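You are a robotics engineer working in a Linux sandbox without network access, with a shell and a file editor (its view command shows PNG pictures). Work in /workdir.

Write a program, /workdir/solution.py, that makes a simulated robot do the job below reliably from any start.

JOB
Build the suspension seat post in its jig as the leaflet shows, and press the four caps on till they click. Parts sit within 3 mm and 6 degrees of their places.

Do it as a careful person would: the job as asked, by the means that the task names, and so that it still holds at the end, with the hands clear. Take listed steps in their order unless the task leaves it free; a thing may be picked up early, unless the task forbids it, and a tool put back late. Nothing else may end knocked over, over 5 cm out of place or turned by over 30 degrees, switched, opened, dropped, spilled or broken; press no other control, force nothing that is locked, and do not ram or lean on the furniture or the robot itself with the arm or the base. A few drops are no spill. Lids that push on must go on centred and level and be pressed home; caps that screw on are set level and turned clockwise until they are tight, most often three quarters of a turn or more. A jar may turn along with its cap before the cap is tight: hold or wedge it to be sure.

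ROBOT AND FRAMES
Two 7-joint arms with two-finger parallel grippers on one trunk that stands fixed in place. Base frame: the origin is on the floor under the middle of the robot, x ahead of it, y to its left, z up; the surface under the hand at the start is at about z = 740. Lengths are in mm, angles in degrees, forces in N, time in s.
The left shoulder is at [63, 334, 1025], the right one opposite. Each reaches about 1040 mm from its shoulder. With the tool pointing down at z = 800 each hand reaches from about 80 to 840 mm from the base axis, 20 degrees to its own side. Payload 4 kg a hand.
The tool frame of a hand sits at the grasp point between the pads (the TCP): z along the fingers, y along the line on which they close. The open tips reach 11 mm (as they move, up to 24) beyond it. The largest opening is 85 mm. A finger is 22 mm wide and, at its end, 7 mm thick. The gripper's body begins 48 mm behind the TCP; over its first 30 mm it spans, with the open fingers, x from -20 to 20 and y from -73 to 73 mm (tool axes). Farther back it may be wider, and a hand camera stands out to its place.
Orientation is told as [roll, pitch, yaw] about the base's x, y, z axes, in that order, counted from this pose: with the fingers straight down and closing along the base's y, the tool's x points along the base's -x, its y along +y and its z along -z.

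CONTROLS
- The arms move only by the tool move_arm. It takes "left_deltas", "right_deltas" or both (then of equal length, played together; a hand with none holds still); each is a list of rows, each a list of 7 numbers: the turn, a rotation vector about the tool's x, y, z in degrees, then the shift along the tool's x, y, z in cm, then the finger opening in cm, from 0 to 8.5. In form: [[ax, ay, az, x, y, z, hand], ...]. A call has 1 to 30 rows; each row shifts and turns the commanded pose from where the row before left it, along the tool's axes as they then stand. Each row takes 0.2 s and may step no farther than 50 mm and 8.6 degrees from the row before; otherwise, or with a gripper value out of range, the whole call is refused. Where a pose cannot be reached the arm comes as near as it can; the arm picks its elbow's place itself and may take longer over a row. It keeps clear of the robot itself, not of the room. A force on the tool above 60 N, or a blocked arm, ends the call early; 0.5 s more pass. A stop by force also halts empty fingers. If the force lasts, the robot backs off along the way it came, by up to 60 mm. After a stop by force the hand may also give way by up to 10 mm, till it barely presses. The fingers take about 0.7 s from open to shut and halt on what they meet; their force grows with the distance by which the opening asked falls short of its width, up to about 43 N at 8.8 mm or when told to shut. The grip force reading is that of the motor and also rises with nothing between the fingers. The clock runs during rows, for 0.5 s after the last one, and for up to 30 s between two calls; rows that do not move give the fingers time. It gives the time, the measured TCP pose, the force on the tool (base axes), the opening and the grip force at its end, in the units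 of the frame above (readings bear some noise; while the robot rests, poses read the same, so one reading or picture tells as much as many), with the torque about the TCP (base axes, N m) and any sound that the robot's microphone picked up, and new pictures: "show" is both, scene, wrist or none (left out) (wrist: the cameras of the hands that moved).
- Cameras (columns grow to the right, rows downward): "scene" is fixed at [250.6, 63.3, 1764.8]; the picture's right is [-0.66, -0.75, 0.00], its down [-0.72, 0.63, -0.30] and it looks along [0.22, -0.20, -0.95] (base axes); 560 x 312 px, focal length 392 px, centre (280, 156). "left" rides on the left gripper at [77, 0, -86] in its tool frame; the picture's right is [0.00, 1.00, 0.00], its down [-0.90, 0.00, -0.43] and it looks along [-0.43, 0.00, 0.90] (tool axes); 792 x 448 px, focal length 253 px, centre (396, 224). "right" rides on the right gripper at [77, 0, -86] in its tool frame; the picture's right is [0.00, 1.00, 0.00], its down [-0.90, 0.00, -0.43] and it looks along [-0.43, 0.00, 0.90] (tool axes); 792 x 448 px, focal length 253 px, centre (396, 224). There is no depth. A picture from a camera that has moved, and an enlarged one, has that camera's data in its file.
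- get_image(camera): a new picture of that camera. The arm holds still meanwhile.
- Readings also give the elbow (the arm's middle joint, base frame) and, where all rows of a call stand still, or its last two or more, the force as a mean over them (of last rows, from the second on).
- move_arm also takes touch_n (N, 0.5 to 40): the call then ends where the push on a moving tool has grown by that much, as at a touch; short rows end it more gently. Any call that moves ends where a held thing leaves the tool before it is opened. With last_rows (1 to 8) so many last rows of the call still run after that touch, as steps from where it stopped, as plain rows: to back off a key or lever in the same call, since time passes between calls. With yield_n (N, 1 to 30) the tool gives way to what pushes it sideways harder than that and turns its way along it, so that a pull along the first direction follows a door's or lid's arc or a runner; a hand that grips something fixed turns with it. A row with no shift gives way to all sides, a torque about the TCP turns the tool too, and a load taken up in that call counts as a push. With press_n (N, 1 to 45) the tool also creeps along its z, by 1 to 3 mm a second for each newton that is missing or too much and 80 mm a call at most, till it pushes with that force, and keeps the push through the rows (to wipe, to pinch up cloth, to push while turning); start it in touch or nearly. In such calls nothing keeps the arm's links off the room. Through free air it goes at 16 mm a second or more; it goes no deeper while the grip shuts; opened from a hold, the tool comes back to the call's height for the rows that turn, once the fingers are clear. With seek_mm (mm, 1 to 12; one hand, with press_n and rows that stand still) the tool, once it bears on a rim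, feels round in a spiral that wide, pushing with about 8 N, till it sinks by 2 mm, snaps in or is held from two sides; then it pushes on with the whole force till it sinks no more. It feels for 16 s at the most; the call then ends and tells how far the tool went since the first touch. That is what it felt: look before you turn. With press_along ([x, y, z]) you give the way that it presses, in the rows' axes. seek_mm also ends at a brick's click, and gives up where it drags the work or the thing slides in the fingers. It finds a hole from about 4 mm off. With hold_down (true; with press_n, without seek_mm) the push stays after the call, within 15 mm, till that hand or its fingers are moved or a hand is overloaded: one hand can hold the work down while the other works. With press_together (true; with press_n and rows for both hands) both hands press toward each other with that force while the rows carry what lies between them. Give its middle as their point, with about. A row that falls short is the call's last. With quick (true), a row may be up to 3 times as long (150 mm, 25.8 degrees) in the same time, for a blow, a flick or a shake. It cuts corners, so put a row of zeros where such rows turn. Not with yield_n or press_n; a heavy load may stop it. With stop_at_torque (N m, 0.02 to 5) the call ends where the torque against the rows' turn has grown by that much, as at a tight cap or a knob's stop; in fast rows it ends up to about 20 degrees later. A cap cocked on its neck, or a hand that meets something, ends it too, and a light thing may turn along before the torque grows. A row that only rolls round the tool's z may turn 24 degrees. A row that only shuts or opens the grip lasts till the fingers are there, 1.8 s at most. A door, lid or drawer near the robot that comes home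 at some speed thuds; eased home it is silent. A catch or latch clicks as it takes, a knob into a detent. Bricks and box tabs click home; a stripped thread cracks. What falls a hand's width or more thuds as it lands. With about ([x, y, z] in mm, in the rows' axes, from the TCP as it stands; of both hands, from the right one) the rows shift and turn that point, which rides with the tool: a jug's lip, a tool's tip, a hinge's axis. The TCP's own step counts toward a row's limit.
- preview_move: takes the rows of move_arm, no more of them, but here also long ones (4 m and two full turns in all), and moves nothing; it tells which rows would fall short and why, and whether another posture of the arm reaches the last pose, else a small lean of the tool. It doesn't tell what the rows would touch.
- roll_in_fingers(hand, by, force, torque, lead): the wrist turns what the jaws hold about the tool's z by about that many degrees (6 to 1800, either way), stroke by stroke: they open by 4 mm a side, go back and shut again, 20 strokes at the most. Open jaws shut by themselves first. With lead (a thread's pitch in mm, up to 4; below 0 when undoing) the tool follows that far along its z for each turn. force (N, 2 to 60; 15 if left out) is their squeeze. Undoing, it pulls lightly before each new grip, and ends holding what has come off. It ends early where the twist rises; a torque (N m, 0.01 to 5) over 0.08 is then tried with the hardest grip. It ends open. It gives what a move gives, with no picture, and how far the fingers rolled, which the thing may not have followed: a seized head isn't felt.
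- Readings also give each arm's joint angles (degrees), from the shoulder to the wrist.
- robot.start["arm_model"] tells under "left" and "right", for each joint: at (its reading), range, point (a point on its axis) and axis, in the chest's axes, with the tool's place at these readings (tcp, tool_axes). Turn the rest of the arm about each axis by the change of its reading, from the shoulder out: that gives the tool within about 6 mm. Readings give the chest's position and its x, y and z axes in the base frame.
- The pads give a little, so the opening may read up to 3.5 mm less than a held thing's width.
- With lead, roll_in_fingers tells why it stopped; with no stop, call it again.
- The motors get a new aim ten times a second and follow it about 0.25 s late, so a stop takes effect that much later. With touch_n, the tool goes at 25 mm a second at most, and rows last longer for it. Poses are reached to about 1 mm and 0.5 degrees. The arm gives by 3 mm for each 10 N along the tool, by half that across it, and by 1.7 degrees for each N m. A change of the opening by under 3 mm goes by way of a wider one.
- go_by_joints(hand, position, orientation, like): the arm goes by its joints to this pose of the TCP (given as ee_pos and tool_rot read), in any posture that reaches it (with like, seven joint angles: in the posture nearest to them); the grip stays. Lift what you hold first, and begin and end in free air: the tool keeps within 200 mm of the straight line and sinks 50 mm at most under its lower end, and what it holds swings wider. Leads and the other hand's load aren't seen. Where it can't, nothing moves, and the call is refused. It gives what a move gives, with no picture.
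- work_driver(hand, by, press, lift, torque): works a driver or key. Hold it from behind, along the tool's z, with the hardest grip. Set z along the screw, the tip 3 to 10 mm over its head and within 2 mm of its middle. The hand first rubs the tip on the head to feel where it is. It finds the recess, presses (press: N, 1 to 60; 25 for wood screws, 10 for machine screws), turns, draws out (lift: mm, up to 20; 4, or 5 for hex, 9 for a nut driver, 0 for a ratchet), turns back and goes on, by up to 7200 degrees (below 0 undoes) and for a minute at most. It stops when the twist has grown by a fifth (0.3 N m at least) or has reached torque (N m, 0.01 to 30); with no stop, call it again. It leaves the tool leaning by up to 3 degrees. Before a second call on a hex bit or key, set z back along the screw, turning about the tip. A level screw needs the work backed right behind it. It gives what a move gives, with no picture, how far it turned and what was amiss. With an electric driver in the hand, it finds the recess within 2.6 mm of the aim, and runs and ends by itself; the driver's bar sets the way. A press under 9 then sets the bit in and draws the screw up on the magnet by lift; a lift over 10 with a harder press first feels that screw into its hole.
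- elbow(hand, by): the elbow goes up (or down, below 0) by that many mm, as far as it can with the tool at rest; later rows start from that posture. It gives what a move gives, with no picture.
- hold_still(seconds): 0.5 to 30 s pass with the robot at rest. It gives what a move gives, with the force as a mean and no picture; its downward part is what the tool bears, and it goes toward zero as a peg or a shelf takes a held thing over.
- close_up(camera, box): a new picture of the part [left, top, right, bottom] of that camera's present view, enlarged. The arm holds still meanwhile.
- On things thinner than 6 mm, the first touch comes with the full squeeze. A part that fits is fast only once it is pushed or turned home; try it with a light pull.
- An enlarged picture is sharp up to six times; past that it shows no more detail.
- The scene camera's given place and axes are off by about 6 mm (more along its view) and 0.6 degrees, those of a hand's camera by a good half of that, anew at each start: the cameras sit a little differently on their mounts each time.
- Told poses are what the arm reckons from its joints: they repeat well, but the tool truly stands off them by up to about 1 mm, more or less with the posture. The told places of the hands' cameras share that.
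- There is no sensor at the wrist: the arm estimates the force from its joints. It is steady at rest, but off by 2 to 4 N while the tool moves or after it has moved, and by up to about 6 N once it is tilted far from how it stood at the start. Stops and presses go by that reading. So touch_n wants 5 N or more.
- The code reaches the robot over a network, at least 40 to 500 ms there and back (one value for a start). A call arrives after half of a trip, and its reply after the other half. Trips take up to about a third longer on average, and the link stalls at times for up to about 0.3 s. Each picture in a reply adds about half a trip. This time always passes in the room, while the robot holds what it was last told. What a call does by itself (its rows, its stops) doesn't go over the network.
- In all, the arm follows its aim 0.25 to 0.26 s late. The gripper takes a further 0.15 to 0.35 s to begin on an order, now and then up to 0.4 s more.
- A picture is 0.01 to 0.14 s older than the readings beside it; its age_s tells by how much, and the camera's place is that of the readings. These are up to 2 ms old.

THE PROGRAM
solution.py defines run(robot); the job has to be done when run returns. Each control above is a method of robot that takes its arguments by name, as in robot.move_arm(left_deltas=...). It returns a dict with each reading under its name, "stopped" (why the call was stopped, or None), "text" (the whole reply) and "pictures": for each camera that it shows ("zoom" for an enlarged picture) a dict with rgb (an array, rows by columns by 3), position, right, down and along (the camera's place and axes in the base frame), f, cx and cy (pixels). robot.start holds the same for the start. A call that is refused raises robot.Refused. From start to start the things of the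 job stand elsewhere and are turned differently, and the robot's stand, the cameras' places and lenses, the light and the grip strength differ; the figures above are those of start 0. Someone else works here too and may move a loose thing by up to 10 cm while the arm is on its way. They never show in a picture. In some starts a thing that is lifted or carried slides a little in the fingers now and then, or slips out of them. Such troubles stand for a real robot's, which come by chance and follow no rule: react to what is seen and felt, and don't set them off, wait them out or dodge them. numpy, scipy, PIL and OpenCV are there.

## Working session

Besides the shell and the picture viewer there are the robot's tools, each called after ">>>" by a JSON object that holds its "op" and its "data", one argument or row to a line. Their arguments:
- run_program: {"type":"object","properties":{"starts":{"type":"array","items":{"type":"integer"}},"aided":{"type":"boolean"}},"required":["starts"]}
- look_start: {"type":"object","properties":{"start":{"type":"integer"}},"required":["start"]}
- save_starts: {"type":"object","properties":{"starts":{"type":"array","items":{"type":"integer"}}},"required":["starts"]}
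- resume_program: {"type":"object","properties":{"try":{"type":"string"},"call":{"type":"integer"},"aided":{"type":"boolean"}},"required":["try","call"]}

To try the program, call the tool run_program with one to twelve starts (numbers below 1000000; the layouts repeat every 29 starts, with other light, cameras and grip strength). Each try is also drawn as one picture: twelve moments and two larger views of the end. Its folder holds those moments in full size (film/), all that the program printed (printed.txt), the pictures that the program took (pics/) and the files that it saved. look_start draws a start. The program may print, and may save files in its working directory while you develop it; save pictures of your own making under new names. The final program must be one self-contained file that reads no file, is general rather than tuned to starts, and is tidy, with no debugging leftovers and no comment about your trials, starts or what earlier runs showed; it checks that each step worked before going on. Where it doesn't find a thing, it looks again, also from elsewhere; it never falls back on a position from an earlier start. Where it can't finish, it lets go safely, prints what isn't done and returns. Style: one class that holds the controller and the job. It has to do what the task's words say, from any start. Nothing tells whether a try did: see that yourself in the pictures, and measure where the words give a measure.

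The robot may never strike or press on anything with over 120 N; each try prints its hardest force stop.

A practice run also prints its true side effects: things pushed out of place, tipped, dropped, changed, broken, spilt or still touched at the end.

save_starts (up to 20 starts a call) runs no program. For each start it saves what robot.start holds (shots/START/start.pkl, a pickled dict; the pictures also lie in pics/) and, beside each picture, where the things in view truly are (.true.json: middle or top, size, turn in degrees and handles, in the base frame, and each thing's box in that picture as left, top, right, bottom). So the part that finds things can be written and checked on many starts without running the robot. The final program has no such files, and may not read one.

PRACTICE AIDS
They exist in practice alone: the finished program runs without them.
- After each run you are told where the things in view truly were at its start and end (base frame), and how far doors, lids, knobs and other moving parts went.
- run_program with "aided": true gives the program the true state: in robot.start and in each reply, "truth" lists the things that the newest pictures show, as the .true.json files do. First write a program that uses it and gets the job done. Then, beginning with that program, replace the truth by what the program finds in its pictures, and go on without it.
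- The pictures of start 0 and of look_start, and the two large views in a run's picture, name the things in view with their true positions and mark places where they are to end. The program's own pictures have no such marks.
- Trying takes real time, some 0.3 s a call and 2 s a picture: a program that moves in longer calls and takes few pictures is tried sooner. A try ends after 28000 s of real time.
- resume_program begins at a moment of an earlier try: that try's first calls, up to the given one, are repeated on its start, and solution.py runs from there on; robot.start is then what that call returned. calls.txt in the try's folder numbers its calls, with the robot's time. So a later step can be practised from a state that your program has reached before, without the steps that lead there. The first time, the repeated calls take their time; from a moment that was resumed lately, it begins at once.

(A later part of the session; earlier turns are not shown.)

>>> {"op": "run_program", "data": {
  "starts": [1,29,37,56],
  "aided": true
}}

```text
start 1: the program ran to its end; ended at 948 s after 430 calls; force stops 0; side effects: none; picture: runs/012_start1/film.png
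truly, at the start (base frame, mm): pivot pin middle [348.0, -132.0, 777.0], turned 67.0 degrees; red link middle [435.0, -125.0, 763.0], turned -90.0 degrees; pivot pin middle [487.0, 57.0, 777.0], turned -176.0 degrees; red link middle [480.0, -125.0, 763.0], turned -90.0 degrees; pivot pin middle [295.0, -129.0, 777.0], turned 81.0 degrees; red link middle [525.0, -125.0, 763.0], turned -90.0 degrees; pivot pin middle [363.0, -211.0, 777.0], turned -121.0 degrees; red link middle [570.0, -125.0, 763.0], turned -90.0 degrees; seat post middle [530.0, 225.0, 773.0], turned -90.0 degrees; saddle cradle middle [530.0, 10.0, 773.0], turned 90.0 degrees; rubber damper middle [541.0, 498.0, 752.0], turned 134.0 degrees; pin cap middle [406.0, 450.0, 758.0], turned 108.0 degrees; pin cap middle [293.0, 114.0, 758.0], turned -24.0 degrees; pin cap middle [319.0, 508.0, 746.0], turned -140.0 degrees; pin cap middle [586.0, 406.0, 758.0], turned 25.0 degrees; post jig middle [380.0, 168.0, 768.0], turned -90.0 degrees
truly, at the end (base frame, mm): pivot pin middle [390.0, 110.0, 784.0], turned 114.0 degrees; red link middle [357.0, 78.0, 769.0], turned -64.0 degrees; pivot pin middle [372.0, 46.0, 784.0], turned 170.0 degrees; red link middle [405.0, 77.0, 769.0], turned -64.0 degrees; red link middle [405.0, 78.0, 799.0], turned -64.0 degrees; pivot pin middle [342.0, 110.0, 784.0], turned -98.0 degrees; red link middle [357.0, 78.0, 799.0], turned -64.0 degrees; seat post middle [366.0, 225.0, 784.0], turned -90.0 degrees; saddle cradle middle [396.0, 39.0, 784.0], turned 89.0 degrees; rubber damper middle [381.0, 78.0, 783.0], turned -15.0 degrees; pin cap middle [610.0, 384.0, 746.0], turned 152.0 degrees; pin cap middle [372.0, 46.0, 808.0], turned -73.0 degrees; pin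 cap middle [342.0, 110.0, 808.0], turned 168.0 degrees; pin cap middle [390.0, 110.0, 808.0], turned -23.0 degrees
Step 13: the cap does not go into its place.
Step 13: the arm does not reach its aim.
Step 14: the arm does not reach its aim.
Step 15: the cap is not where it was seen.
Step 15: the cap is not where it was seen.
Step 15: the cap is not where it was seen.
Step 15: the cap is not where it was seen.
Step 15: the cap is not where it was seen.
Step 15: the cap is not where it was seen.
Step 15: the cap is not where it was seen.
Step 15: the cap is not where it was seen.
Step 15: the fingers have no room at the cap.
Step 15: the fingers have no room at the cap.
Not finished: the cap could not be fitted. Still to be fitted: cap.

start 29: the program ran to its end; ended at 598 s after 335 calls; force stops 0; side effects: none; picture: runs/012_start29/film.png
truly, at the start (base frame, mm): pivot pin middle [466.0, -269.0, 777.0], turned 50.0 degrees; red link middle [435.0, -375.0, 763.0], turned -90.0 degrees; pivot pin middle [436.0, -465.0, 777.0], turned 46.0 degrees; red link middle [480.0, -375.0, 763.0], turned -90.0 degrees; pivot pin middle [621.0, -413.0, 765.0], turned -112.0 degrees; red link middle [525.0, -375.0, 763.0], turned -90.0 degrees; pivot pin middle [624.0, -266.0, 765.0], turned 65.0 degrees; red link middle [570.0, -375.0, 763.0], turned -90.0 degrees; seat post middle [530.0, -25.0, 773.0], turned -90.0 degrees; saddle cradle middle [530.0, -240.0, 773.0], turned 90.0 degrees; rubber damper middle [505.0, 224.0, 758.0], turned 168.0 degrees; pin cap middle [451.0, 283.0, 746.0], turned 173.0 degrees; pin cap middle [622.0, 240.0, 746.0], turned -2.0 degrees; pin cap middle [651.0, 112.0, 746.0], turned -87.0 degrees; pin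 cap middle [635.0, -53.0, 746.0], turned -110.0 degrees; post jig middle [380.0, -82.0, 768.0], turned -90.0 degrees
truly, at the end (base frame, mm): pivot pin middle [342.0, -140.0, 784.0], turned 51.0 degrees; red link middle [405.0, -172.0, 769.0], turned -65.0 degrees; pivot pin middle [390.0, -140.0, 784.0], turned 91.0 degrees; red link middle [356.0, -171.0, 769.0], turned -65.0 degrees; pivot pin middle [420.0, -204.0, 784.0], turned -82.0 degrees; red link middle [405.0, -172.0, 799.0], turned -65.0 degrees; pivot pin middle [371.0, -203.0, 784.0], turned 80.0 degrees; red link middle [357.0, -172.0, 799.0], turned -65.0 degrees; seat post middle [366.0, -24.0, 784.0], turned -90.0 degrees; saddle cradle middle [396.0, -210.0, 784.0], turned 90.0 degrees; rubber damper middle [380.0, -172.0, 783.0], turned 152.0 degrees; pin cap middle [342.0, -140.0, 808.0], turned 53.0 degrees; pin cap middle [420.0, -204.0, 808.0], turned -102.0 degrees; pin cap middle [371.0, -203.0, 808.0], turned -162.0 degrees; pin cap middle [390.0, -140.0, 808.0], turned -110.0 degrees
Step 15: the arm does not reach its aim.
The seat post is built and its four caps are on.

start 37: the program ran to its end; ended at 261 s after 161 calls; force stops 0; side effects: none; picture: runs/012_start37/film.png
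truly, at the start (base frame, mm): pivot pin middle [316.0, -369.0, 777.0], turned -115.0 degrees; red link middle [385.0, -325.0, 763.0], turned -90.0 degrees; pivot pin middle [521.0, -253.0, 777.0], turned -73.0 degrees; red link middle [430.0, -325.0, 763.0], turned -90.0 degrees; pivot pin middle [231.0, -307.0, 777.0], turned -121.0 degrees; red link middle [475.0, -325.0, 763.0], turned -90.0 degrees; pivot pin middle [598.0, -193.0, 747.0], turned -84.0 degrees; red link middle [520.0, -325.0, 763.0], turned -90.0 degrees; seat post middle [480.0, 25.0, 773.0], turned -90.0 degrees; saddle cradle middle [480.0, -190.0, 773.0], turned 90.0 degrees; rubber damper middle [307.0, 188.0, 764.0], turned -153.0 degrees; pin cap middle [246.0, -66.0, 758.0], turned -107.0 degrees; pin cap middle [416.0, 12.0, 758.0], turned 131.0 degrees; pin cap middle [534.0, 206.0, 758.0], turned -90.0 degrees; pin cap middle [521.0, 300.0, 746.0], turned -95.0 degrees; post jig middle [330.0, -32.0, 768.0], turned -90.0 degrees
truly, at the end (base frame, mm): pivot pin middle [291.0, -90.0, 784.0], turned -55.0 degrees; red link middle [385.0, -325.0, 763.0], turned -90.0 degrees; pivot pin middle [321.0, -154.0, 784.0], turned -73.0 degrees; red link middle [430.0, -325.0, 763.0], turned -90.0 degrees; pivot pin middle [339.0, -90.0, 784.0], turned -106.0 degrees; red link middle [475.0, -325.0, 763.0], turned -90.0 degrees; pivot pin middle [598.0, -193.0, 747.0], turned -84.0 degrees; red link middle [520.0, -325.0, 763.0], turned -90.0 degrees; seat post middle [480.0, 25.0, 773.0], turned -90.0 degrees; saddle cradle middle [480.0, -190.0, 773.0], turned 90.0 degrees; rubber damper middle [307.0, 188.0, 764.0], turned -153.0 degrees; pin cap middle [246.0, -66.0, 758.0],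 turned -107.0 degrees; pin cap middle [416.0, 12.0, 758.0], turned 131.0 degrees; pin cap middle [534.0, 206.0, 758.0], turned -90.0 degrees; pin cap middle [521.0, 300.0, 746.0], turned -95.0 degrees
Step 4: the fingers have no room at the pin.
Step 4: the fingers have no room at the pin.
Step 4: the fingers have no room at the pin.
Step 4: the fingers have no room at the pin.
Step 4: the fingers have no room at the pin.
Step 4: the fingers have no room at the pin.
Step 4: the fingers have no room at the pin.
Step 4: the fingers have no room at the pin.
Step 4: the fingers have no room at the pin.
Step 4: the fingers have no room at the pin.
Not finished: the pin could not be fitted. Still to be fitted: pin, link, link, post, cradle, damper, link, link, cap, cap, cap, cap.

start 56: the program ran to its end; ended at 406 s after 183 calls; force stops 0; side effects: none; picture: runs/012_start56/film.png
truly, at the start (base frame, mm): pivot pin middle [574.0, -39.0, 777.0], turned 175.0 degrees; red link middle [435.0, -225.0, 763.0], turned -90.0 degrees; pivot pin middle [315.0, -155.0, 777.0], turned 127.0 degrees; red link middle [480.0, -225.0, 763.0], turned -90.0 degrees; pivot pin middle [376.0, -248.0, 777.0], turned 68.0 degrees; red link middle [525.0, -225.0, 763.0], turned -90.0 degrees; pivot pin middle [648.0, -272.0, 765.0], turned 10.0 degrees; red link middle [570.0, -225.0, 763.0], turned -90.0 degrees; seat post middle [530.0, 125.0, 773.0], turned -90.0 degrees; saddle cradle middle [530.0, -90.0, 773.0], turned 90.0 degrees; rubber damper middle [323.0, 284.0, 764.0], turned 157.0 degrees; pin cap middle [526.0, 350.0, 758.0], turned -147.0 degrees; pin cap middle [373.0, 426.0, 746.0], turned 118.0 degrees; pin cap middle [366.0, 344.0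, 758.0], turned 155.0 degrees; pin cap middle [636.0, 288.0, 746.0], turned -18.0 degrees; post jig middle [380.0, 68.0, 768.0], turned -90.0 degrees
truly, at the end (base frame, mm): pivot pin middle [371.0, -54.0, 784.0], turned 160.0 degrees; red link middle [435.0, -225.0, 763.0], turned -90.0 degrees; pivot pin middle [315.0, -155.0, 777.0], turned 127.0 degrees; red link middle [480.0, -225.0, 763.0], turned -90.0 degrees; pivot pin middle [341.0, 10.0, 784.0], turned 83.0 degrees; red link middle [525.0, -225.0, 763.0], turned -90.0 degrees; pivot pin middle [389.0, 10.0, 784.0], turned 55.0 degrees; red link middle [570.0, -225.0, 763.0], turned -90.0 degrees; seat post middle [530.0, 125.0, 773.0], turned -90.0 degrees; saddle cradle middle [530.0, -90.0, 773.0], turned 90.0 degrees; rubber damper middle [323.0, 284.0, 764.0], turned 157.0 degrees; pin cap middle [526.0, 350.0, 758.0], turned -147.0 degrees; pin cap middle [373.0, 426.0, 746.0], turned 118.0 degrees; pin cap middle [366.0, 344.0, 758.0], turned 155.0 degrees; pin cap middle [636.0, 288.0, 746.0], turned -18.0 degrees
Step 4: the pin is not where it was seen.
Step 4: the fingers have no room at the pin.
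Step 4: the pin is not where it was seen.
Step 4: the pin is not where it was seen.
Step 4: the arm does not reach its aim.
Step 4: the pin is not where it was seen.
Step 4: the arm does not reach its aim.
Step 4: the arm does not reach its aim.
Step 4: the arm does not reach its aim.
Step 4: the arm does not reach its aim.
Not finished: the pin could not be fitted. Still to be fitted: pin, link, link, post, cradle, damper, link, link, cap, cap, cap, cap.
```

```bash
cd /workdir && ls && ls dev runs | head -80 && wc -l src/*.py && cat src/a_geometry.py
```

```text
__pycache__
data
dev
pics
runs
shots
solution.py
src
start0
tab.py
dev:
base.py
debug.py
e1.py
e2.py
e3.py
e4.py
e5.py
e6.py
g1.py
lib.py
mk.sh
mosaic.py
ortho.py
par.sh
q1.py
q2.py
q3.py
q4.py
q5.py
q6.py
sheet.py
sol.py
t1.py
t2.py
t3.py
t4.py
t5.py
v1.py
v2.py

runs:
002_start1
004_start1
005_start1
006_start4
007_start4
008_start4
009_start1
010_start20
010_start9
011_start29
011_start33
011_start37
011_start40
011_start41
011_start43
011_start45
011_start51
011_start52
011_start53
011_start54
011_start57
012_start1
012_start29
012_start37
012_start56
  284 src/a_geometry.py
  214 src/b_vision.py
  170 src/c_search.py
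  245 src/d_motion.py
  460 src/e_job.py
 1373 total
"""Builds the suspension seat post in its jig with two arms.

Poses are 4 x 4 matrices in the base frame; lengths are in mm, angles in degrees.
The jig's frame has its origin on the plate, amid the four recesses, and y toward the rest.
"""
from functools import cache
from itertools import product
from types import SimpleNamespace as Record

import cv2
import numpy as np
from numpy.linalg import inv, norm
from scipy.optimize import least_squares
from scipy.spatial.transform import Rotation

# ---------------------------------------------------------------- poses

UP = np.array([0., 0., 1.])
DOWNWARD = np.diag([-1., 1., -1., 1.])


def pose(at=(0, 0, 0), yaw=0, tilt=0, roll=0):
    turn = np.radians([yaw, tilt, roll])
    (a, b, c), (d, e, f) = np.cos(turn), np.sin(turn)
    return np.array([[a * b, a * e * f - d * c, a * e * c + d * f, at[0]],
                     [d * b, d * e * f + a * c, d * e * c - a * f, at[1]],
                     [-e, b * f, b * c, at[2]], [0, 0, 0, 1]])


def tool_pose(at, yaw=0, tilt=0, roll=0):
    """A tool that points down; a tilt above 0 raises the camera's side."""
    return pose(at, yaw, tilt, roll) @ DOWNWARD


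def angles(T):
    """Yaw, tilt and roll of a pose."""
    return np.degrees([np.arctan2(T[1, 0], T[0, 0]), -np.arcsin(np.clip(T[2, 0], -1, 1)),
                       np.arctan2(T[2, 1], T[2, 2])])


def twist(x):
    T = pose(x[:3])
    T[:3, :3] = cv2.Rodrigues(np.array(x[3:], float))[0]
    return T


def untwist(T):
    return np.r_[T[:3, 3], Rotation.from_matrix(T[:3, :3]).as_rotvec()]


def apart(A, B):
    """Distance and angle between two poses."""
    x = untwist(inv(A) @ B)
    return norm(x[:3]), np.degrees(norm(x[3:]))


def put(T, points):
    return np.asarray(points) @ T[:3, :3].T + T[:3, 3]


def raised(T, by):
    return pose(UP * by) @ T


def lean(T):
    """Angle between a pose's z axis and the vertical."""
    return np.degrees(np.arccos(np.clip(T[..., 2, 2], -1, 1)))


def wrap(angle):
    return (angle + 180) % 360 - 180


# ---------------------------------------------------------------- shapes

def arc(x, y, radius, start=0, end=360):
    t = np.radians(np.linspace(start, end, abs(end - start) // 12 + 2))
    return np.c_[x + radius * np.cos(t), y + radius * np.sin(t)]


def frame(x0, x1, y0, y1):
    return np.array([[x0, y0], [x1, y0], [x1, y1], [x0, y1], [x0, y0]], float)


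def prism(outline, z0, z1):
    return np.vstack([np.c_[outline, np.full(len(outline), z)] for z in (z0, z1)])


def column(outline, z0, z1, step=3):
    """A prism with points all over its side."""
    ring = trace([np.vstack([outline, outline[:1]])], 0, step)[:, :2]
    return np.vstack([np.c_[ring, np.full(len(ring), z)]
                      for z in np.linspace(z0, z1, int((z1 - z0) / step / 2) + 2)])


def block(x0, x1, y0, y1, z0, z1):
    return prism(frame(x0, x1, y0, y1)[:4], z0, z1)


def skin(x0, x1, y0, y1, z0, z1, step):
    """Points all over the faces of a box."""
    ticks = [np.linspace(a, b, int(abs(b - a) / step) + 2)
             for a, b in ((x0, x1), (y0, y1), (z0, z1))]
    grid = np.stack(np.meshgrid(*ticks), -1).reshape(-1, 3)
    return grid[((grid == [x0, y0, z0]) | (grid == [x1, y1, z1])).any(1)]


def trace(lines, z, step=1.5):
    """Edge samples (point, direction) along level lines."""
    out = []
    for line in map(np.asarray, lines):
        s = np.r_[0, np.cumsum(norm(np.diff(line, axis=0), axis=1))]
        t = np.linspace(0, s[-1], int(s[-1] / step) + 2)
        q = np.c_[np.interp(t, s, line[:, 0]), np.interp(t, s, line[:, 1]), np.full(len(t), z)]
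        out.append(np.c_[(q[1:] + q[:-1]) / 2, np.diff(q, axis=0) / t[1]])
    return np.vstack(out)


def carry(T, edges):
    return np.c_[put(T, edges[:, :3]), edges[:, 3:] @ T[:3, :3].T]


def turned(*profile):
    """The outline (radius, height, 1 at a crease) of a round part and its section as a map."""
    profile = np.array(profile, float)
    section = cv2.fillPoly(np.zeros((220, 90), np.uint8), [np.int32(profile[:, :2] * 4 + [0, 4])], 1)
    return dict(profile=profile, section=cv2.erode(section, np.ones((3, 3))))


# The work board and what is fixed on it, in the jig's frame.
RECESSES = np.array([[-38.8, 31.7], [9.2, 31.7], [-9.2, -31.7], [38.8, -31.7]])
PLATE = (-60, 60, -67.8, 247.2)
JIG_Z, BOARD_Z, TABLE_Z = 766, 752, 740
BOARD = (-100, 220, -338, 382)
RACK = (40, 205, -248, -158)
TABLE = (-147, 520, -680, 720)
WOOD = [(-15, 15, -78, -68), (-15, 15, 247, 257), (-70, -60, 70, 110), (60, 70, 70, 110),
        (110, 190, -83, -43), (115, 185, 22, 42), (130, 170, 212, 232),
        (38, 208, -226, -220), (38, 208, -186, -180)]
WOOD += [(x - 13, x + 13, y - 13, y + 13) for x in (-65, -10) for y in (-133, -188)]
SLABS = [block(*BOARD, -26, -14), block(*PLATE, -14, 0)]
FIXTURES = [block(*at, -14, -5) for at in WOOD] + [block(-36, 6, 211, 229, 0, 18)]
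RIMS = [np.linspace(slab[i], slab[i // 4 * 4 + (i + 1) % 4], 30)
        for slab in SLABS + [block(*TABLE, -26, -26)] for i in range(8)]
RIMS += [prism(arc(*at, 9.75), 0, 0) for at in RECESSES]

SEAT = np.vstack([arc(-24, 0, 11.8, 90, 270), [[-.9, -11.8], [-.9, -18.3]],
                  arc(14.8, -31.7, 19.7, 137, 43), [[30.7, -18.3], [30.7, -9.8]],
                  arc(24, 0, 11.8, -55, 48)])
BORES = [arc(-24, 0, 5.65), arc(24, 0, 5.65)]
LINK = np.vstack([arc(0, 35, 10, 0, 180), arc(0, -35, 10, 180, 360), [[10, 35]]])
LINK_FOOT = trace([LINK, arc(0, 35, 5.6)[::-1], arc(0, -35, 5.6)[::-1]], 0)
POST_HEAD = np.vstack([[[-13.4, 28.6], [-13.4, 11.8]], SEAT, arc(24, 0, 11.8, 48, 90),
                       [[13.4, 11.8], [13.4, 28.6]]])
CRADLE = np.vstack([arc(28.3, 23.3, 3.5, 0, 90), arc(-28.3, 23.3, 3.5, 90, 180),
                    [[-31.8, 8.8]], SEAT[4:], [[31.8, 23.3]]])
LEAFLET = pose(tilt=-60)

# height; edges or profile as seen; convex solids; attitudes (tilt, step of yaw) in which it rests
SHAPES = dict(
    pin=Record(
        height=50.8, **turned((0, 0, 0), (7.6, 0, 1), (9, 1, 0), (9, 6.8, 1), (5, 6.8, 1),
                              (5, 47.5, 0), (3, 50.8, 1), (0, 50.8, 0)),
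        solids=[column(arc(0, 0, 9), 0, 6.8, 1), column(arc(0, 0, 5), 6.8, 50, 1.5)],
        span=26, likely=.3, attitudes=[(0, 360), (96, 9)], leanings=[(110, 12), (78, 12), (57, 15), (22, 24)]),
    cap=Record(
        height=12.6, **turned((0, 9, 0), (5.2, 9, 0), (5.2, 1.2, 0), (6.3, 0, 1), (9, 0, 1),
                              (9, 10.8, 0), (7.5, 12.6, 0), (0, 12.6, 0)),
        solids=[column(arc(0, 0, 9), 0, 12.6, 1)],
        span=12, likely=.42, attitudes=[(0, 360), (180, 360), (90, 15)], leanings=[(45, 30), (135, 30)]),
    damper=Record(
        height=24.5, **turned((0, 0, 0), (16.5, 0, 1), (19, 2.6, 1), (19, 21.9, 1),
                              (16.5, 24.5, 1), (0, 24.5, 0)),
        solids=[np.vstack([column(arc(0, 0, 16.5), 0, 24.5), column(arc(0, 0, 19), 2.6, 21.9, 2)])],
        span=22, likely=.33, attitudes=[(0, 360), (90, 15)], leanings=[(25, 24), (58, 24)]),
    link=Record(
        height=5, edges=trace([LINK, arc(0, 35, 5.6), arc(0, -35, 5.6)], 5),
        solids=[column(LINK, 0, 5, .8)], span=32, likely=.5, attitudes=[(0, 4)], leanings=[]),
    post=Record(
        height=25, edges=trace([POST_HEAD] + BORES, 25),
        solids=[column(POST_HEAD, 0, 25, 2),
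                put(pose((0, 0, 12.5), roll=-90), column(arc(0, 0, 13.6), 28, 250, 4))],
        span=36, likely=.52, attitudes=[(0, 4)], leanings=[]),
    cradle=Record(
        height=25, edges=trace([CRADLE, frame(-30, 30, 15.2, 22.2)] + BORES, 25),
        solids=[column(CRADLE, 0, 25, 2)], span=34, likely=.52, attitudes=[(0, 5)], leanings=[]),
    jig=Record(
        height=0, edges=np.vstack([trace([arc(*at, 9.75) for at in RECESSES], 0),
                                   trace([frame(*PLATE)], 0, 3)])),
    board=Record(
        height=0, edges=np.vstack([trace([frame(*BOARD)], -14, 6), trace([frame(*PLATE)], 0, 6),
                                   trace([frame(*at) for at in WOOD], -5, 6)])),
    leaflet=Record(
        height=0, edges=carry(LEAFLET, trace([frame(0, 305, -210, 210)[[1, 0, 3, 2]]], 3, 5)),
        solids=[put(LEAFLET, block(s, s + 13, -210, 210, 0, 4)) for s in range(0, 305, 13)]))

NEEDED = dict(link=4, damper=1, post=1, cradle=1, pin=4, cap=4)
ROUND = ('pin', 'cap', 'damper')



def solids(kind, T):
    return [put(T, solid) for solid in SHAPES[kind].solids]


def middle(kind, T):
    return put(T, UP * SHAPES[kind].height / 2)


def resting(kind, at, yaw, tilt):
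    """A thing's pose with its middle at a point."""
    return pose(at, yaw, tilt) @ pose(-UP * SHAPES[kind].height / 2)


def round_edges(shape, eye, step=1.3):
    """Outline and creases of a round part that show from a point given in its own frame."""
    r, z, crease = shape.profile.T
    nr, nz = np.diff(z), -np.diff(r)
    far, toward = np.hypot(*eye[:2]) + 1e-9, np.arctan2(eye[1], eye[0])
    out = []
    for i in range(1, len(r) - 1):
        t = np.linspace(0, 2 * np.pi, int(6.3 * r[i] / step), endpoint=False)
        a, b = [nr[k] * (far * np.cos(t - toward) - r[i]) + nz[k] * (eye[2] - z[i]) > 0
                for k in (i - 1, i)]
        t = t[(a ^ b) | (a & b & bool(crease[i]))]
        c, s = np.cos(t), np.sin(t)
        out.append(np.array([r[i] * c, r[i] * s, z[i] + 0 * c, -s, c, 0 * c]).T)
    for i in np.flatnonzero(nr > 0):
        graze = (r[i] - nz[i] * (eye[2] - z[i]) / nr[i]) / far
        length = np.hypot(nr[i], nz[i])
        if abs(graze) < 1 and length > step:
            u = np.arange(step / 2, length, step)[:, None]
            for t in toward + np.arccos(graze) * np.array([1, -1]):
                way = np.array([-nz[i] * np.cos(t), -nz[i] * np.sin(t), nr[i]]) / length
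                foot = [r[i] * np.cos(t), r[i] * np.sin(t), z[i]]
                out.append(np.hstack([foot + u * way, way + 0 * u]))
    edges = np.vstack(out)
    ray = eye - edges[:, :3]
    ray /= norm(ray, axis=1)[:, None]
    q = edges[:, None, :3] + ray[:, None] * 1.235 ** np.arange(20)[:, None]
    row = np.clip(q[..., 2] * 4 + 4.5, 0, 219).astype(int)
    column = np.minimum(np.hypot(q[..., 0], q[..., 1]) * 4 + .5, 89).astype(int)
    return edges[~shape.section[row, column].any(1)]


def seen_edges(kind, T, view):
    shape, eye = SHAPES[kind], put(inv(T), view.camera[:3, 3])
    edges = round_edges(shape, eye) if hasattr(shape, 'profile') else shape.edges
    if kind == 'link':
        sight = eye - LINK_FOOT[:, :3]
        edges = np.vstack([edges, LINK_FOOT[np.cross(sight, LINK_FOOT[:, 3:])[:, 2] > 0]])
    if kind == 'post':
        toward = np.arctan2(eye[2] - 12.5, eye[0])
        graze = np.arccos(min(1, 13.6 / np.hypot(eye[2] - 12.5, eye[0])))
        edges = np.vstack([edges] + [
            trace([[[13.6 * np.cos(t), 32], [13.6 * np.cos(t), 245]]], 12.5 + 13.6 * np.sin(t), 4)
            for t in (toward - graze, toward + graze)])
    edges = carry(T, edges)
    if kind in NEEDED:
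        pixels, depth = project(view, edges[:, :3])
        cells = np.round(pixels * depth.mean() / view.f / 1.2) @ [1, 1e5]
        edges = edges[np.sort(np.unique(cells, return_index=True)[1])]
    return edges


def finger_reach(width):
    """How far the fingertips stand out beyond the TCP."""
    return np.interp(width, [20, 40, 60, 85], [23.9, 22.2, 18.5, 10.8])


def finger_boxes(width):
    """Pads, finger backs and knuckles in the tool's frame."""
    tip, w = finger_reach(width), width / 2
    half = [(11, w, w + 7, tip - 38, tip), (11, w + 7, w + 14, tip - 46, tip - 6),
            (14, w + 7, w + 22, tip - 60, tip - 30), (18, w, w + 31, tip - 70, tip - 44)]
    return [(-x, x, side * y0, side * y1, z0, z1) for x, y0, y1, z0, z1 in half for side in (1, -1)]


# Palm, body, camera, cable box and wrist in the tool's frame.
HAND_BOXES = [(-20, 20, -45, 45, -60, -48), (-20, 20, -70, 70, -95, -60),
              (-38, 38, -38, 38, -130, -92), (38, 95, -22, 22, -115, -83),
              (-55, -28, -22, 22, -125, -83), (-45, 85, -48, 48, -185, -125),
              (-48, 48, -48, 48, -350, -185)]
HAND_SKIN = np.vstack([skin(*box, 13) for box in HAND_BOXES])
```

```bash
cd /workdir && cat src/b_vision.py src/c_search.py
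```

```text
# ---------------------------------------------------------------- pictures

def told_camera(picture):
    T = np.eye(4)
    T[:3] = np.transpose([picture[key] for key in ('right', 'down', 'along', 'position')])
    return T


def gradients(rgb):
    """The colour gradient's tensor (xx, xy, yy), without soft shadows, and its level in noise."""
    smooth = cv2.GaussianBlur(np.sqrt(rgb.astype(np.float32) + 4), (0, 0), 1)
    gx, gy = cv2.Sobel(smooth, -1, 1, 0) / 8, cv2.Sobel(smooth, -1, 0, 1) / 8
    tensor = np.dstack([(gx * gx).sum(2), (gx * gy).sum(2), (gy * gy).sum(2)])
    slope = np.sqrt(tensor[..., 0] + tensor[..., 2]) + 1e-6
    sharp = cv2.morphologyEx(slope, cv2.MORPH_TOPHAT, np.ones((5, 5))) / slope
    return tensor * np.minimum(1.5 * sharp, 1)[..., None] ** 2, 6 * max(np.median(slope), .02) ** 2


def edge_power(tensor, noise, nx, ny):
    """Strength of the edge across a direction, and how clear it is, from 0 to 1."""
    xx, xy, yy = np.moveaxis(tensor, -1, 0)
    power = np.maximum(xx * nx * nx + 2 * xy * nx * ny + yy * ny * ny, 0)
    share = power / (xx + yy + 1e-9)
    return np.sqrt(power), share * share * share * power / (power + noise)


def make_view(picture, camera, depth, hidden=()):
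    """A picture made ready for things about that far away; the hidden solids are masked."""
    rgb = np.asarray(picture['rgb'], np.uint8)
    view = Record(rgb=rgb, camera=camera, f=picture['f'], size=np.array(rgb.shape[1::-1]),
                  centre=np.array([picture['cx'], picture['cy']]) - .5)
    view.blind = cover(view, hidden, 2)
    view.tensor, view.noise = gradients(rgb)
    view.tensor[view.blind] = 0
    view.shrink = min(1., depth / view.f / .55)
    small = cv2.resize(rgb, None, fx=view.shrink, fy=view.shrink, interpolation=cv2.INTER_AREA)
    tensor, noise = gradients(small)
    tensor[cv2.resize(np.uint8(view.blind), small.shape[1::-1]) > 0] = 0
    ways = np.arange(8) * np.pi / 8
    view.clear = []
    for nx, ny in np.float32([np.cos(ways), np.sin(ways)]).T:
        clear = cv2.dilate(edge_power(tensor, 3 * noise, nx, ny)[1], np.ones((3, 3)))
        view.clear.append(cv2.GaussianBlur(clear, (0, 0), .8))
    hue, colour, light = cv2.split(cv2.cvtColor(cv2.blur(rgb, (3, 3)), cv2.COLOR_RGB2HSV))
    view.red = ((hue < 8) | (hue > 171)) & (colour > 90) & (light > 40)
    view.yellow = (hue > 15) & (hue < 30) & (colour > 150) & (light > 50)
    view.grey = (colour < 90) | (light < 45)
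    return view


def without(view, mask):
    """The view with more of its pixels hidden."""
    small = cv2.resize(np.uint8(mask), view.clear[0].shape[::-1]) == 0
    return Record(**{**vars(view), 'blind': view.blind | mask, 'clear': view.clear * small,
                     'tensor': view.tensor * ~mask[..., None]})


def project(view, points):
    """Pixels and depths of points."""
    q = (np.asarray(points) - view.camera[:3, 3]) @ view.camera[:3, :3]
    depth = np.maximum(q[..., 2:], 1)
    return view.centre + view.f * q[..., :2] / depth, depth[..., 0]


def on_level(view, pixels, z):
    """Where the rays through pixels meet a level plane."""
    q = (np.asarray(pixels, float) - view.centre) / view.f
    ray = q @ view.camera[:3, :2].T + view.camera[:3, 2]
    return view.camera[:3, 3] + ray * (z - view.camera[2, 3]) / np.minimum(ray[..., 2:], -1e-3)


def cover(view, bodies, rim=0):
    """The pixels that convex solids take up, with a rim."""
    mask = np.zeros(view.rgb.shape[:2], np.uint8)
    for body in bodies:
        pixels, depth = project(view, body)
        if (depth > 1).sum() > 2:
            pixels = np.clip(pixels[depth > 1], -2e4, 2e4)
            cv2.fillConvexPoly(mask, cv2.convexHull(np.int32(pixels + .5)), 1)
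    return cv2.dilate(mask, np.ones((2 * rim + 1, 2 * rim + 1))) > 0


def flatten(view, edges):
    """Pixels, normals and depths of edge samples, and which of them the picture shows."""
    pixels, depth = project(view, edges[:, :3])
    way = project(view, edges[:, :3] + .1 * edges[:, 3:])[0] - pixels
    inside = ((pixels > 3) & (pixels < view.size - 4)).all(1)
    inside[inside] = ~view.blind[tuple(np.int32(pixels[inside, ::-1] + .5).T)]
    return pixels, way[:, ::-1] * [1, -1] / (norm(way, axis=1)[:, None] + 1e-9), depth, inside


def observe(view, edges, reach):
    """For the samples in view: point, way in which it shifts the edge, offset found, weight."""
    pixels, normal, depth, inside = flatten(view, edges)
    points, pixels, normal, depth = edges[inside, :3], pixels[inside], normal[inside], depth[inside]
    if not len(points):
        return points, points, depth, depth
    span = max(2, reach * view.f / depth.mean())
    t = np.arange(-int(span) - 1, int(span) + 2)
    line = np.float32(pixels[:, None] + normal[:, None] * t[:, None])
    tensor = cv2.remap(view.tensor, line[..., 0], line[..., 1], cv2.INTER_LINEAR)
    power, clear = edge_power(tensor, view.noise, normal[:, :1], normal[:, 1:])
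    before, here, after = power[:, :-2], power[:, 1:-1], power[:, 2:]
    clear = clear[:, 1:-1] * (here >= before) * (here > after)
    best = np.arange(len(points)), np.argmax(clear * here ** .25 * np.exp(-(t[1:-1] / span) ** 2), 1)
    between = (before - after)[best] / (2 * (before - 2 * here + after)[best] - 1e-9)
    offset = (t[best[1] + 1] + np.clip(between, -.5, .5)) * depth / view.f
    way = np.c_[normal, -(normal * (pixels - view.centre)).sum(1) / view.f] @ view.camera[:3, :3].T
    return points, way, offset, clear[best]


def agreement(view, kind, T):
    """How well a picture shows a thing at a pose, from 0 to 1."""
    edges = seen_edges(kind, T, view)
    slack = max(.5, 1.2 * project(view, T[:3, 3])[1] / view.f)
    _, _, offset, weight = observe(view, edges, slack)
    least = .7 if kind in ROUND + ('link', 'cradle') else .35
    score = np.sum(weight * np.exp(-(offset / slack) ** 2)) / max(len(offset), least * len(edges))
    if kind not in NEEDED or not score:
        return score
    colour = {'link': view.red, 'damper': view.yellow}.get(kind, view.grey)
    area = cover(view, solids(kind, T)) & ~view.blind
    return score * min(1, colour[area].sum() / (.6 * area.sum() + 1))


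def refine(views, kind, T, slack, reaches=(2.5, 1.2, .6), axes=np.eye(4)):
    """Draws a pose onto the edges in the pictures and returns its score and itself.

    slack tells how far it may be off along and about the three axes.
    """
    slack = np.r_[slack[:3], np.radians(slack[3:])]
    first, change, pivot = T, np.zeros(6), axes.copy()
    pivot[:3, 3] = middle(kind, T)
    for reach in reaches:
        points, way, offset, weight = map(np.concatenate, zip(
            *[observe(view, seen_edges(kind, T, view), reach) for view in views]))
        way = way @ pivot[:3, :3]
        A = np.c_[way, np.cross(put(inv(pivot), points) - change[:3], way)]
        step = np.zeros(6)
        for _ in range(4):
            w = 4 * weight / (1 + (3 * (offset - A @ step) / reach) ** 2)
            step = np.linalg.solve(A.T @ (A * w[:, None]) + np.diag(slack ** -2.),
                                   A.T @ (w * offset) - change / slack ** 2)
        change += step
        T = pivot @ twist(change) @ inv(pivot) @ first
    return np.mean([agreement(view, kind, T) for view in views]), T


def slide(view, kind, T, radius):
    """Shifts a pose on its level, by up to radius, to where its outline fits best."""
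    edges = seen_edges(kind, T, view)
    edges = edges[::len(edges) // 70 + 1]
    pixels, normal, _, _ = flatten(view, edges)
    centre = middle(kind, T)
    origin, depth = project(view, centre)
    r = int(min(radius * view.f / depth * view.shrink, 250)) + 1
    total = np.zeros((2 * r + 1, 2 * r + 1), np.float32)
    rows, columns = view.clear[0].shape
    ways = np.int32(np.round(np.arctan2(normal[:, 1], normal[:, 0]) * 8 / np.pi)) % 8
    for (u, v), way in zip(np.int32(np.floor((pixels + .5) * view.shrink)).tolist(), ways):
        u0, u1, v0, v1 = max(u - r, 0), min(u + r + 1, columns), max(v - r, 0), min(v + r + 1, rows)
        if u0 < u1 and v0 < v1:
            total[v0 - v + r:v1 - v + r, u0 - u + r:u1 - u + r] += view.clear[way][v0:v1, u0:u1]
    _, best, _, at = cv2.minMaxLoc(total)
    found = on_level(view, origin + (np.array(at) - r) / view.shrink, centre[2])
    return best / len(edges), pose(found - centre) @ T


def locate_jig(view, rough):
    """Score and pose of the jig in one picture, up to 30 mm and 4 degrees from a rough pose."""
    trials = [slide(view, 'jig', rough @ pose(yaw=yaw), 30) for yaw in np.arange(-4, 5)]
    T = max(trials, key=lambda trial: trial[0])[1]
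    return refine([view], 'jig', T, (4, 4, 8, 1, 1, 2), (4, 3, 2, 1, .6))


def calibrate(sightings, mount, jig):
    """The camera's true place on the hand and the jig's, from pairs of view and jig pose."""
    samples = []
    for view, T in sightings:
        points, way, offset, weight = observe(view, seen_edges('jig', T, view), .8)
        way = way @ view.camera[:3, :3]
        offset += np.sum(way * put(inv(view.camera), points), 1)
        samples.append((view.tool, put(inv(T), points), way, offset, np.sqrt(weight)))
    level = pose((*jig[:2, 3], JIG_Z), angles(jig)[0])

    def errors(x):
        out = [x * [.6, .6, .6, 400, 400, 400, 0, 0, 50, 5000, 5000, 0]]
        for tool, points, way, offset, weight in samples:
            seen = put(inv(tool @ mount @ twist(x[:6])) @ level @ twist(x[6:]), points)
            out.append(weight * (np.sum(seen * way, 1) - offset))
        return np.concatenate(out)

    x = least_squares(errors, np.zeros(12), x_scale='jac').x
    return mount @ twist(x[:6]), level @ twist(x[6:])


def register(view, jig):
    """Shifts a far view's camera so that the board lies in it where it is known to be."""
    T = refine([view], 'board', jig, (3, 3, 1, .2, .2, .6), (6, 4, 2, 1))[1]
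    view.camera = jig @ inv(T) @ view.camera


def locate_held(view, kind, hold):
    """Score and pose, in the tool's frame, of a part that may have slid between the pads."""
    pinch = put(hold, GRIPS[kind].at)
    fits = []
    for x, z, tilt in product((0, 4, -4), (0, 4, 8, -4), (0, 10, -10, 20, -20)):
        start = view.tool @ pose(pinch + [x, 0, z], 0, tilt) @ pose(-pinch) @ hold
        score, T = refine([view], kind, start, (2, .5, 2, .7, 4, .7), (3, 1.5, .7), view.tool)
        slid, turn = apart(view.tool @ hold, T)
        fits.append((score - .004 * slid - .002 * turn, score, inv(view.tool) @ T))
    return max(fits, key=lambda fit: fit[0])[1:]


# ---------------------------------------------------------------- the ground

CELL, CORNER, CELLS = 2., np.array([-200., -900.]), np.array([700, 900])


def height_map(bodies, under=None):
    """The height of the top of convex solids at each place, over the table or another map."""
    heights = np.full(CELLS[::-1], TABLE_Z, np.float32) if under is None else under.copy()
    above = heights.copy()
    for body in sorted(bodies, key=lambda body: body[:, 2].max()):
        hull = cv2.convexHull(np.int32((body[:, :2] - CORNER) / CELL * 8 + .5))
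        cv2.fillConvexPoly(above, hull, float(body[:, 2].max()), shift=3)
    return np.maximum(heights, above)


def height_at(heights, points):
    at = np.clip((points[..., :2] - CORNER) / CELL + .5, 0, CELLS - 1).astype(int)
    return heights[at[..., 1], at[..., 0]]


def widen(heights, by):
    size = 2 * round(abs(by) / CELL) + 1
    disc = cv2.getStructuringElement(cv2.MORPH_ELLIPSE, (size, size))
    return (cv2.dilate if by > 0 else cv2.erode)(heights, disc)


def settle(view, kind, T, ground):
    """Moves a pose along its line of sight until the thing rests on the ground."""
    ray = middle(kind, T) - view.camera[:3, 3]
    shifts = np.arange(-70, 70, .7)[:, None] * ray / -ray[2]
    points = np.vstack(solids(kind, T))[::3] + shifts[:, None]
    gap = (points[..., 2] - height_at(ground, points)).min(1)
    last = max(np.argmax(gap < 0) - 1, 0)
    return pose(shifts[last] + min(gap[last], .7) * ray / -ray[2]) @ T


# ---------------------------------------------------------------- finding things

SEARCH_ORDER = ['link'], ['damper'], ['post', 'cradle'], ['pin', 'cap']
SURROUNDINGS = skin(-20, 20, -20, 20, 0, 0, 4)


def find_board(views):
    """The jig's rough pose, from the green of the board and the red of the links on it."""
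    x, y = np.meshgrid(np.arange(-100, 1100, 8.), np.arange(-900, 900, 8.))
    points = np.dstack([x, y, np.full(x.shape, BOARD_Z)])
    green, red = np.zeros((2, *x.shape), np.float32)
    for view in views:
        pixels = np.float32(project(view, points)[0])
        r, g, b = np.moveaxis(np.log(cv2.blur(view.rgb, (3, 3)) + 8.), 2, 0)
        tint = g - (r + b) / 2
        tint = np.clip((tint - np.percentile(tint, 30)) / .08, 0, 1)
        green = np.maximum(green, cv2.remap(np.float32(tint), pixels, None, cv2.INTER_LINEAR))
        red = np.maximum(red, cv2.remap(np.float32(view.red), pixels, None, cv2.INTER_LINEAR))
    best = -np.inf, None
    for yaw in range(0, 360, 3):
        masks = np.zeros((2, 131, 131), np.float32)
        wider = np.add(BOARD, [-40, 40, -40, 40])
        for layer, box, value in ((0, wider, -1), (0, BOARD, 1), (0, PLATE, -1), (1, RACK, 2)):
            corners = put(pose(yaw=yaw), block(*box, 0, 0))[:4, :2]
            cv2.fillConvexPoly(masks[layer], np.int32(corners + 65 * 8), value, shift=3)
        total = sum(cv2.filter2D(image, -1, mask, borderType=cv2.BORDER_CONSTANT)
                    for image, mask in zip((green, red), masks))
        _, top, _, (column, row) = cv2.minMaxLoc(total)
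        if top > best[0]:
            best = top, pose((x[row, column], y[row, column], JIG_Z), yaw)
    return best[0] / 3000, best[1]


def find_leaflet(views, jig):
    """Score and pose of the leaflet's stand behind the board."""
    trials = []
    for view in views:
        found = [slide(view, 'leaflet', jig @ pose((x, y, TABLE_Z - JIG_Z), yaw), 25)
                 for x in range(260, 390, 40) for y in range(-60, 230, 40)
                 for yaw in range(-21, 22, 3)]
        trials += sorted(found, key=lambda trial: -trial[0])[:6]
    return max((refine(views, 'leaflet', T, (15, 15, .3, .1, .1, 4), (12, 6, 3, 2))
                for _, T in trials), key=lambda fit: fit[0])


def best_fit(views, kind, at, radius, ground):
    """Score and pose of the best fit of a thing near a point, in whatever attitude."""
    shape, view, trials = SHAPES[kind], views[0], []
    level = np.ptp(height_at(ground, at + skin(-radius, radius, -radius, radius, 0, 0, 4))) < 3
    for tilt, step in shape.attitudes + ([] if level else shape.leanings):
        at = middle(kind, settle(view, kind, resting(kind, at, 0, tilt), ground))
        poses = [slide(view, kind, resting(kind, at, yaw, tilt), radius)
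                 for yaw in range(0, 180 if kind == 'link' else 360, step)]
        poses.sort(key=lambda trial: -trial[0])
        trials += [(rough, T, (tilt, step) in shape.attitudes) for rough, T in poses[:2]]
    least = max(.25, .65 * max(trial[0] for trial in trials))
    rise = .4 if len(views) == 1 else 3
    fits = [(-np.inf, 0, None)]
    for rough, T, natural in trials:
        for free in ([0, 8] if natural else [8]) if rough > least else []:
            spin = .01 if kind in ROUND and abs(T[2, 2]) > .999 else 6
            slack, axes = (3, 3, rise, free + .1, free + .1, spin), pose(yaw=angles(T)[0])
            for reaches in (3, 1.5), (1.2, .6):
                T = settle(view, kind, T, ground) if len(views) == 1 or reaches[0] > 2 else T
                score, T = refine(views, kind, T, slack, reaches, axes)
            fits.append((score - (.16 - .05 * len(views)) * (free > 0) + .1 * (lean(T) > 120), score, T))
    return max(fits, key=lambda fit: fit[0])[1:]


def stands_out(view, kind, T):
    """Whether a cap is darker than what is round it, and a damper the only yellow there."""
    pixels = project(view, solids(kind, T)[0 if kind == 'post' else -1])[0]
    if (pixels < 0).any() or (pixels > view.size).any():
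        return False
    body = cover(view, solids(kind, T))
    around = cover(view, solids(kind, T), max(2, int(np.sqrt(body.sum()) / 5))) & ~body
    light = view.rgb.max(2)
    if kind == 'cap':
        return np.mean(light[around] > 1.12 * np.median(light[body])) > .3
    return kind != 'damper' or view.yellow[around].mean() < .4


def clutter(view):
    """Solids for yellow things too large to be the damper."""
    count, labels, stats, _ = cv2.connectedComponentsWithStats(np.uint8(view.yellow))
    bodies = []
    for label in np.flatnonzero(stats[1:, cv2.CC_STAT_AREA] > 300) + 1:
        hull = cv2.convexHull(cv2.findNonZero(np.uint8(labels == label)))[:, 0]
        outline = on_level(view, hull, TABLE_Z + 25)[:, :2]
        if cv2.contourArea(np.float32(outline)) > 3500:
            bodies.append(prism(outline, TABLE_Z, TABLE_Z + 60))
    return bodies


def search(view, kinds, jig, ground, known):
    """Finds things of like kinds on the table, apart from the solids known."""
    scale = view.f / norm(on_level(view, view.centre, BOARD_Z) - view.camera[:3, 3])
    rim, size, found = round(2.2 * scale), int(SHAPES[kinds[-1]].span * scale), []
    pixels = np.dstack(np.meshgrid(*map(np.arange, view.size)))
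    x, y, _ = np.moveaxis(put(inv(jig), on_level(view, pixels, TABLE_Z)), 2, 0)
    table = (x > TABLE[0]) & (x < TABLE[1]) & (y > TABLE[2]) & (y < TABLE[3])
    lines = cover(view, [put(jig, body) for body in RIMS + FIXTURES], rim)
    lines |= cover(view, clutter(view), 2 * rim)
    view = without(view, cover(view, known, rim) | lines & (kinds[0] in ('pin', 'cap')))
    edges = view.grey & ~lines & (cv2.resize(np.max(view.clear, 0), tuple(view.size)) > .45)
    mask = {'link': view.red, 'damper': view.yellow}.get(kinds[0], edges) & table & ~view.blind
    mass = cv2.GaussianBlur(np.float32(mask), (0, 0), size / 3)
    for _ in range(20):
        _, top, _, seed = cv2.minMaxLoc(mass * ~view.blind)
        if top < .1:
            break
        cv2.circle(mass, seed, size, 0, -1)
        at = on_level(view, seed, height_at(ground, on_level(view, seed, BOARD_Z)) + 8)
        fits = []
        for kind in kinds:
            score, T = best_fit([view], kind, at, SHAPES[kind].span + 5, ground)
            if score > SHAPES[kind].likely and stands_out(view, kind, T):
                fits.append(Record(kind=kind, pose=T, score=score, lost=False))
        if fits:
            found.append(max(fits, key=lambda part: part.score - SHAPES[part.kind].likely))
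            view = without(view, cover(view, solids(found[-1].kind, found[-1].pose), rim))
    return found


def merge(parts, found):
    """Adds new findings to a list; of two at one place the clearer one stays."""
    kept = []
    for part in sorted(parts + found, key=lambda part: SHAPES[part.kind].likely - part.score):
        at = middle(part.kind, part.pose)
        if all(norm((at - middle(other.kind, other.pose))[:2]) > 16 for other in kept):
            kept.append(part)
    return kept
```

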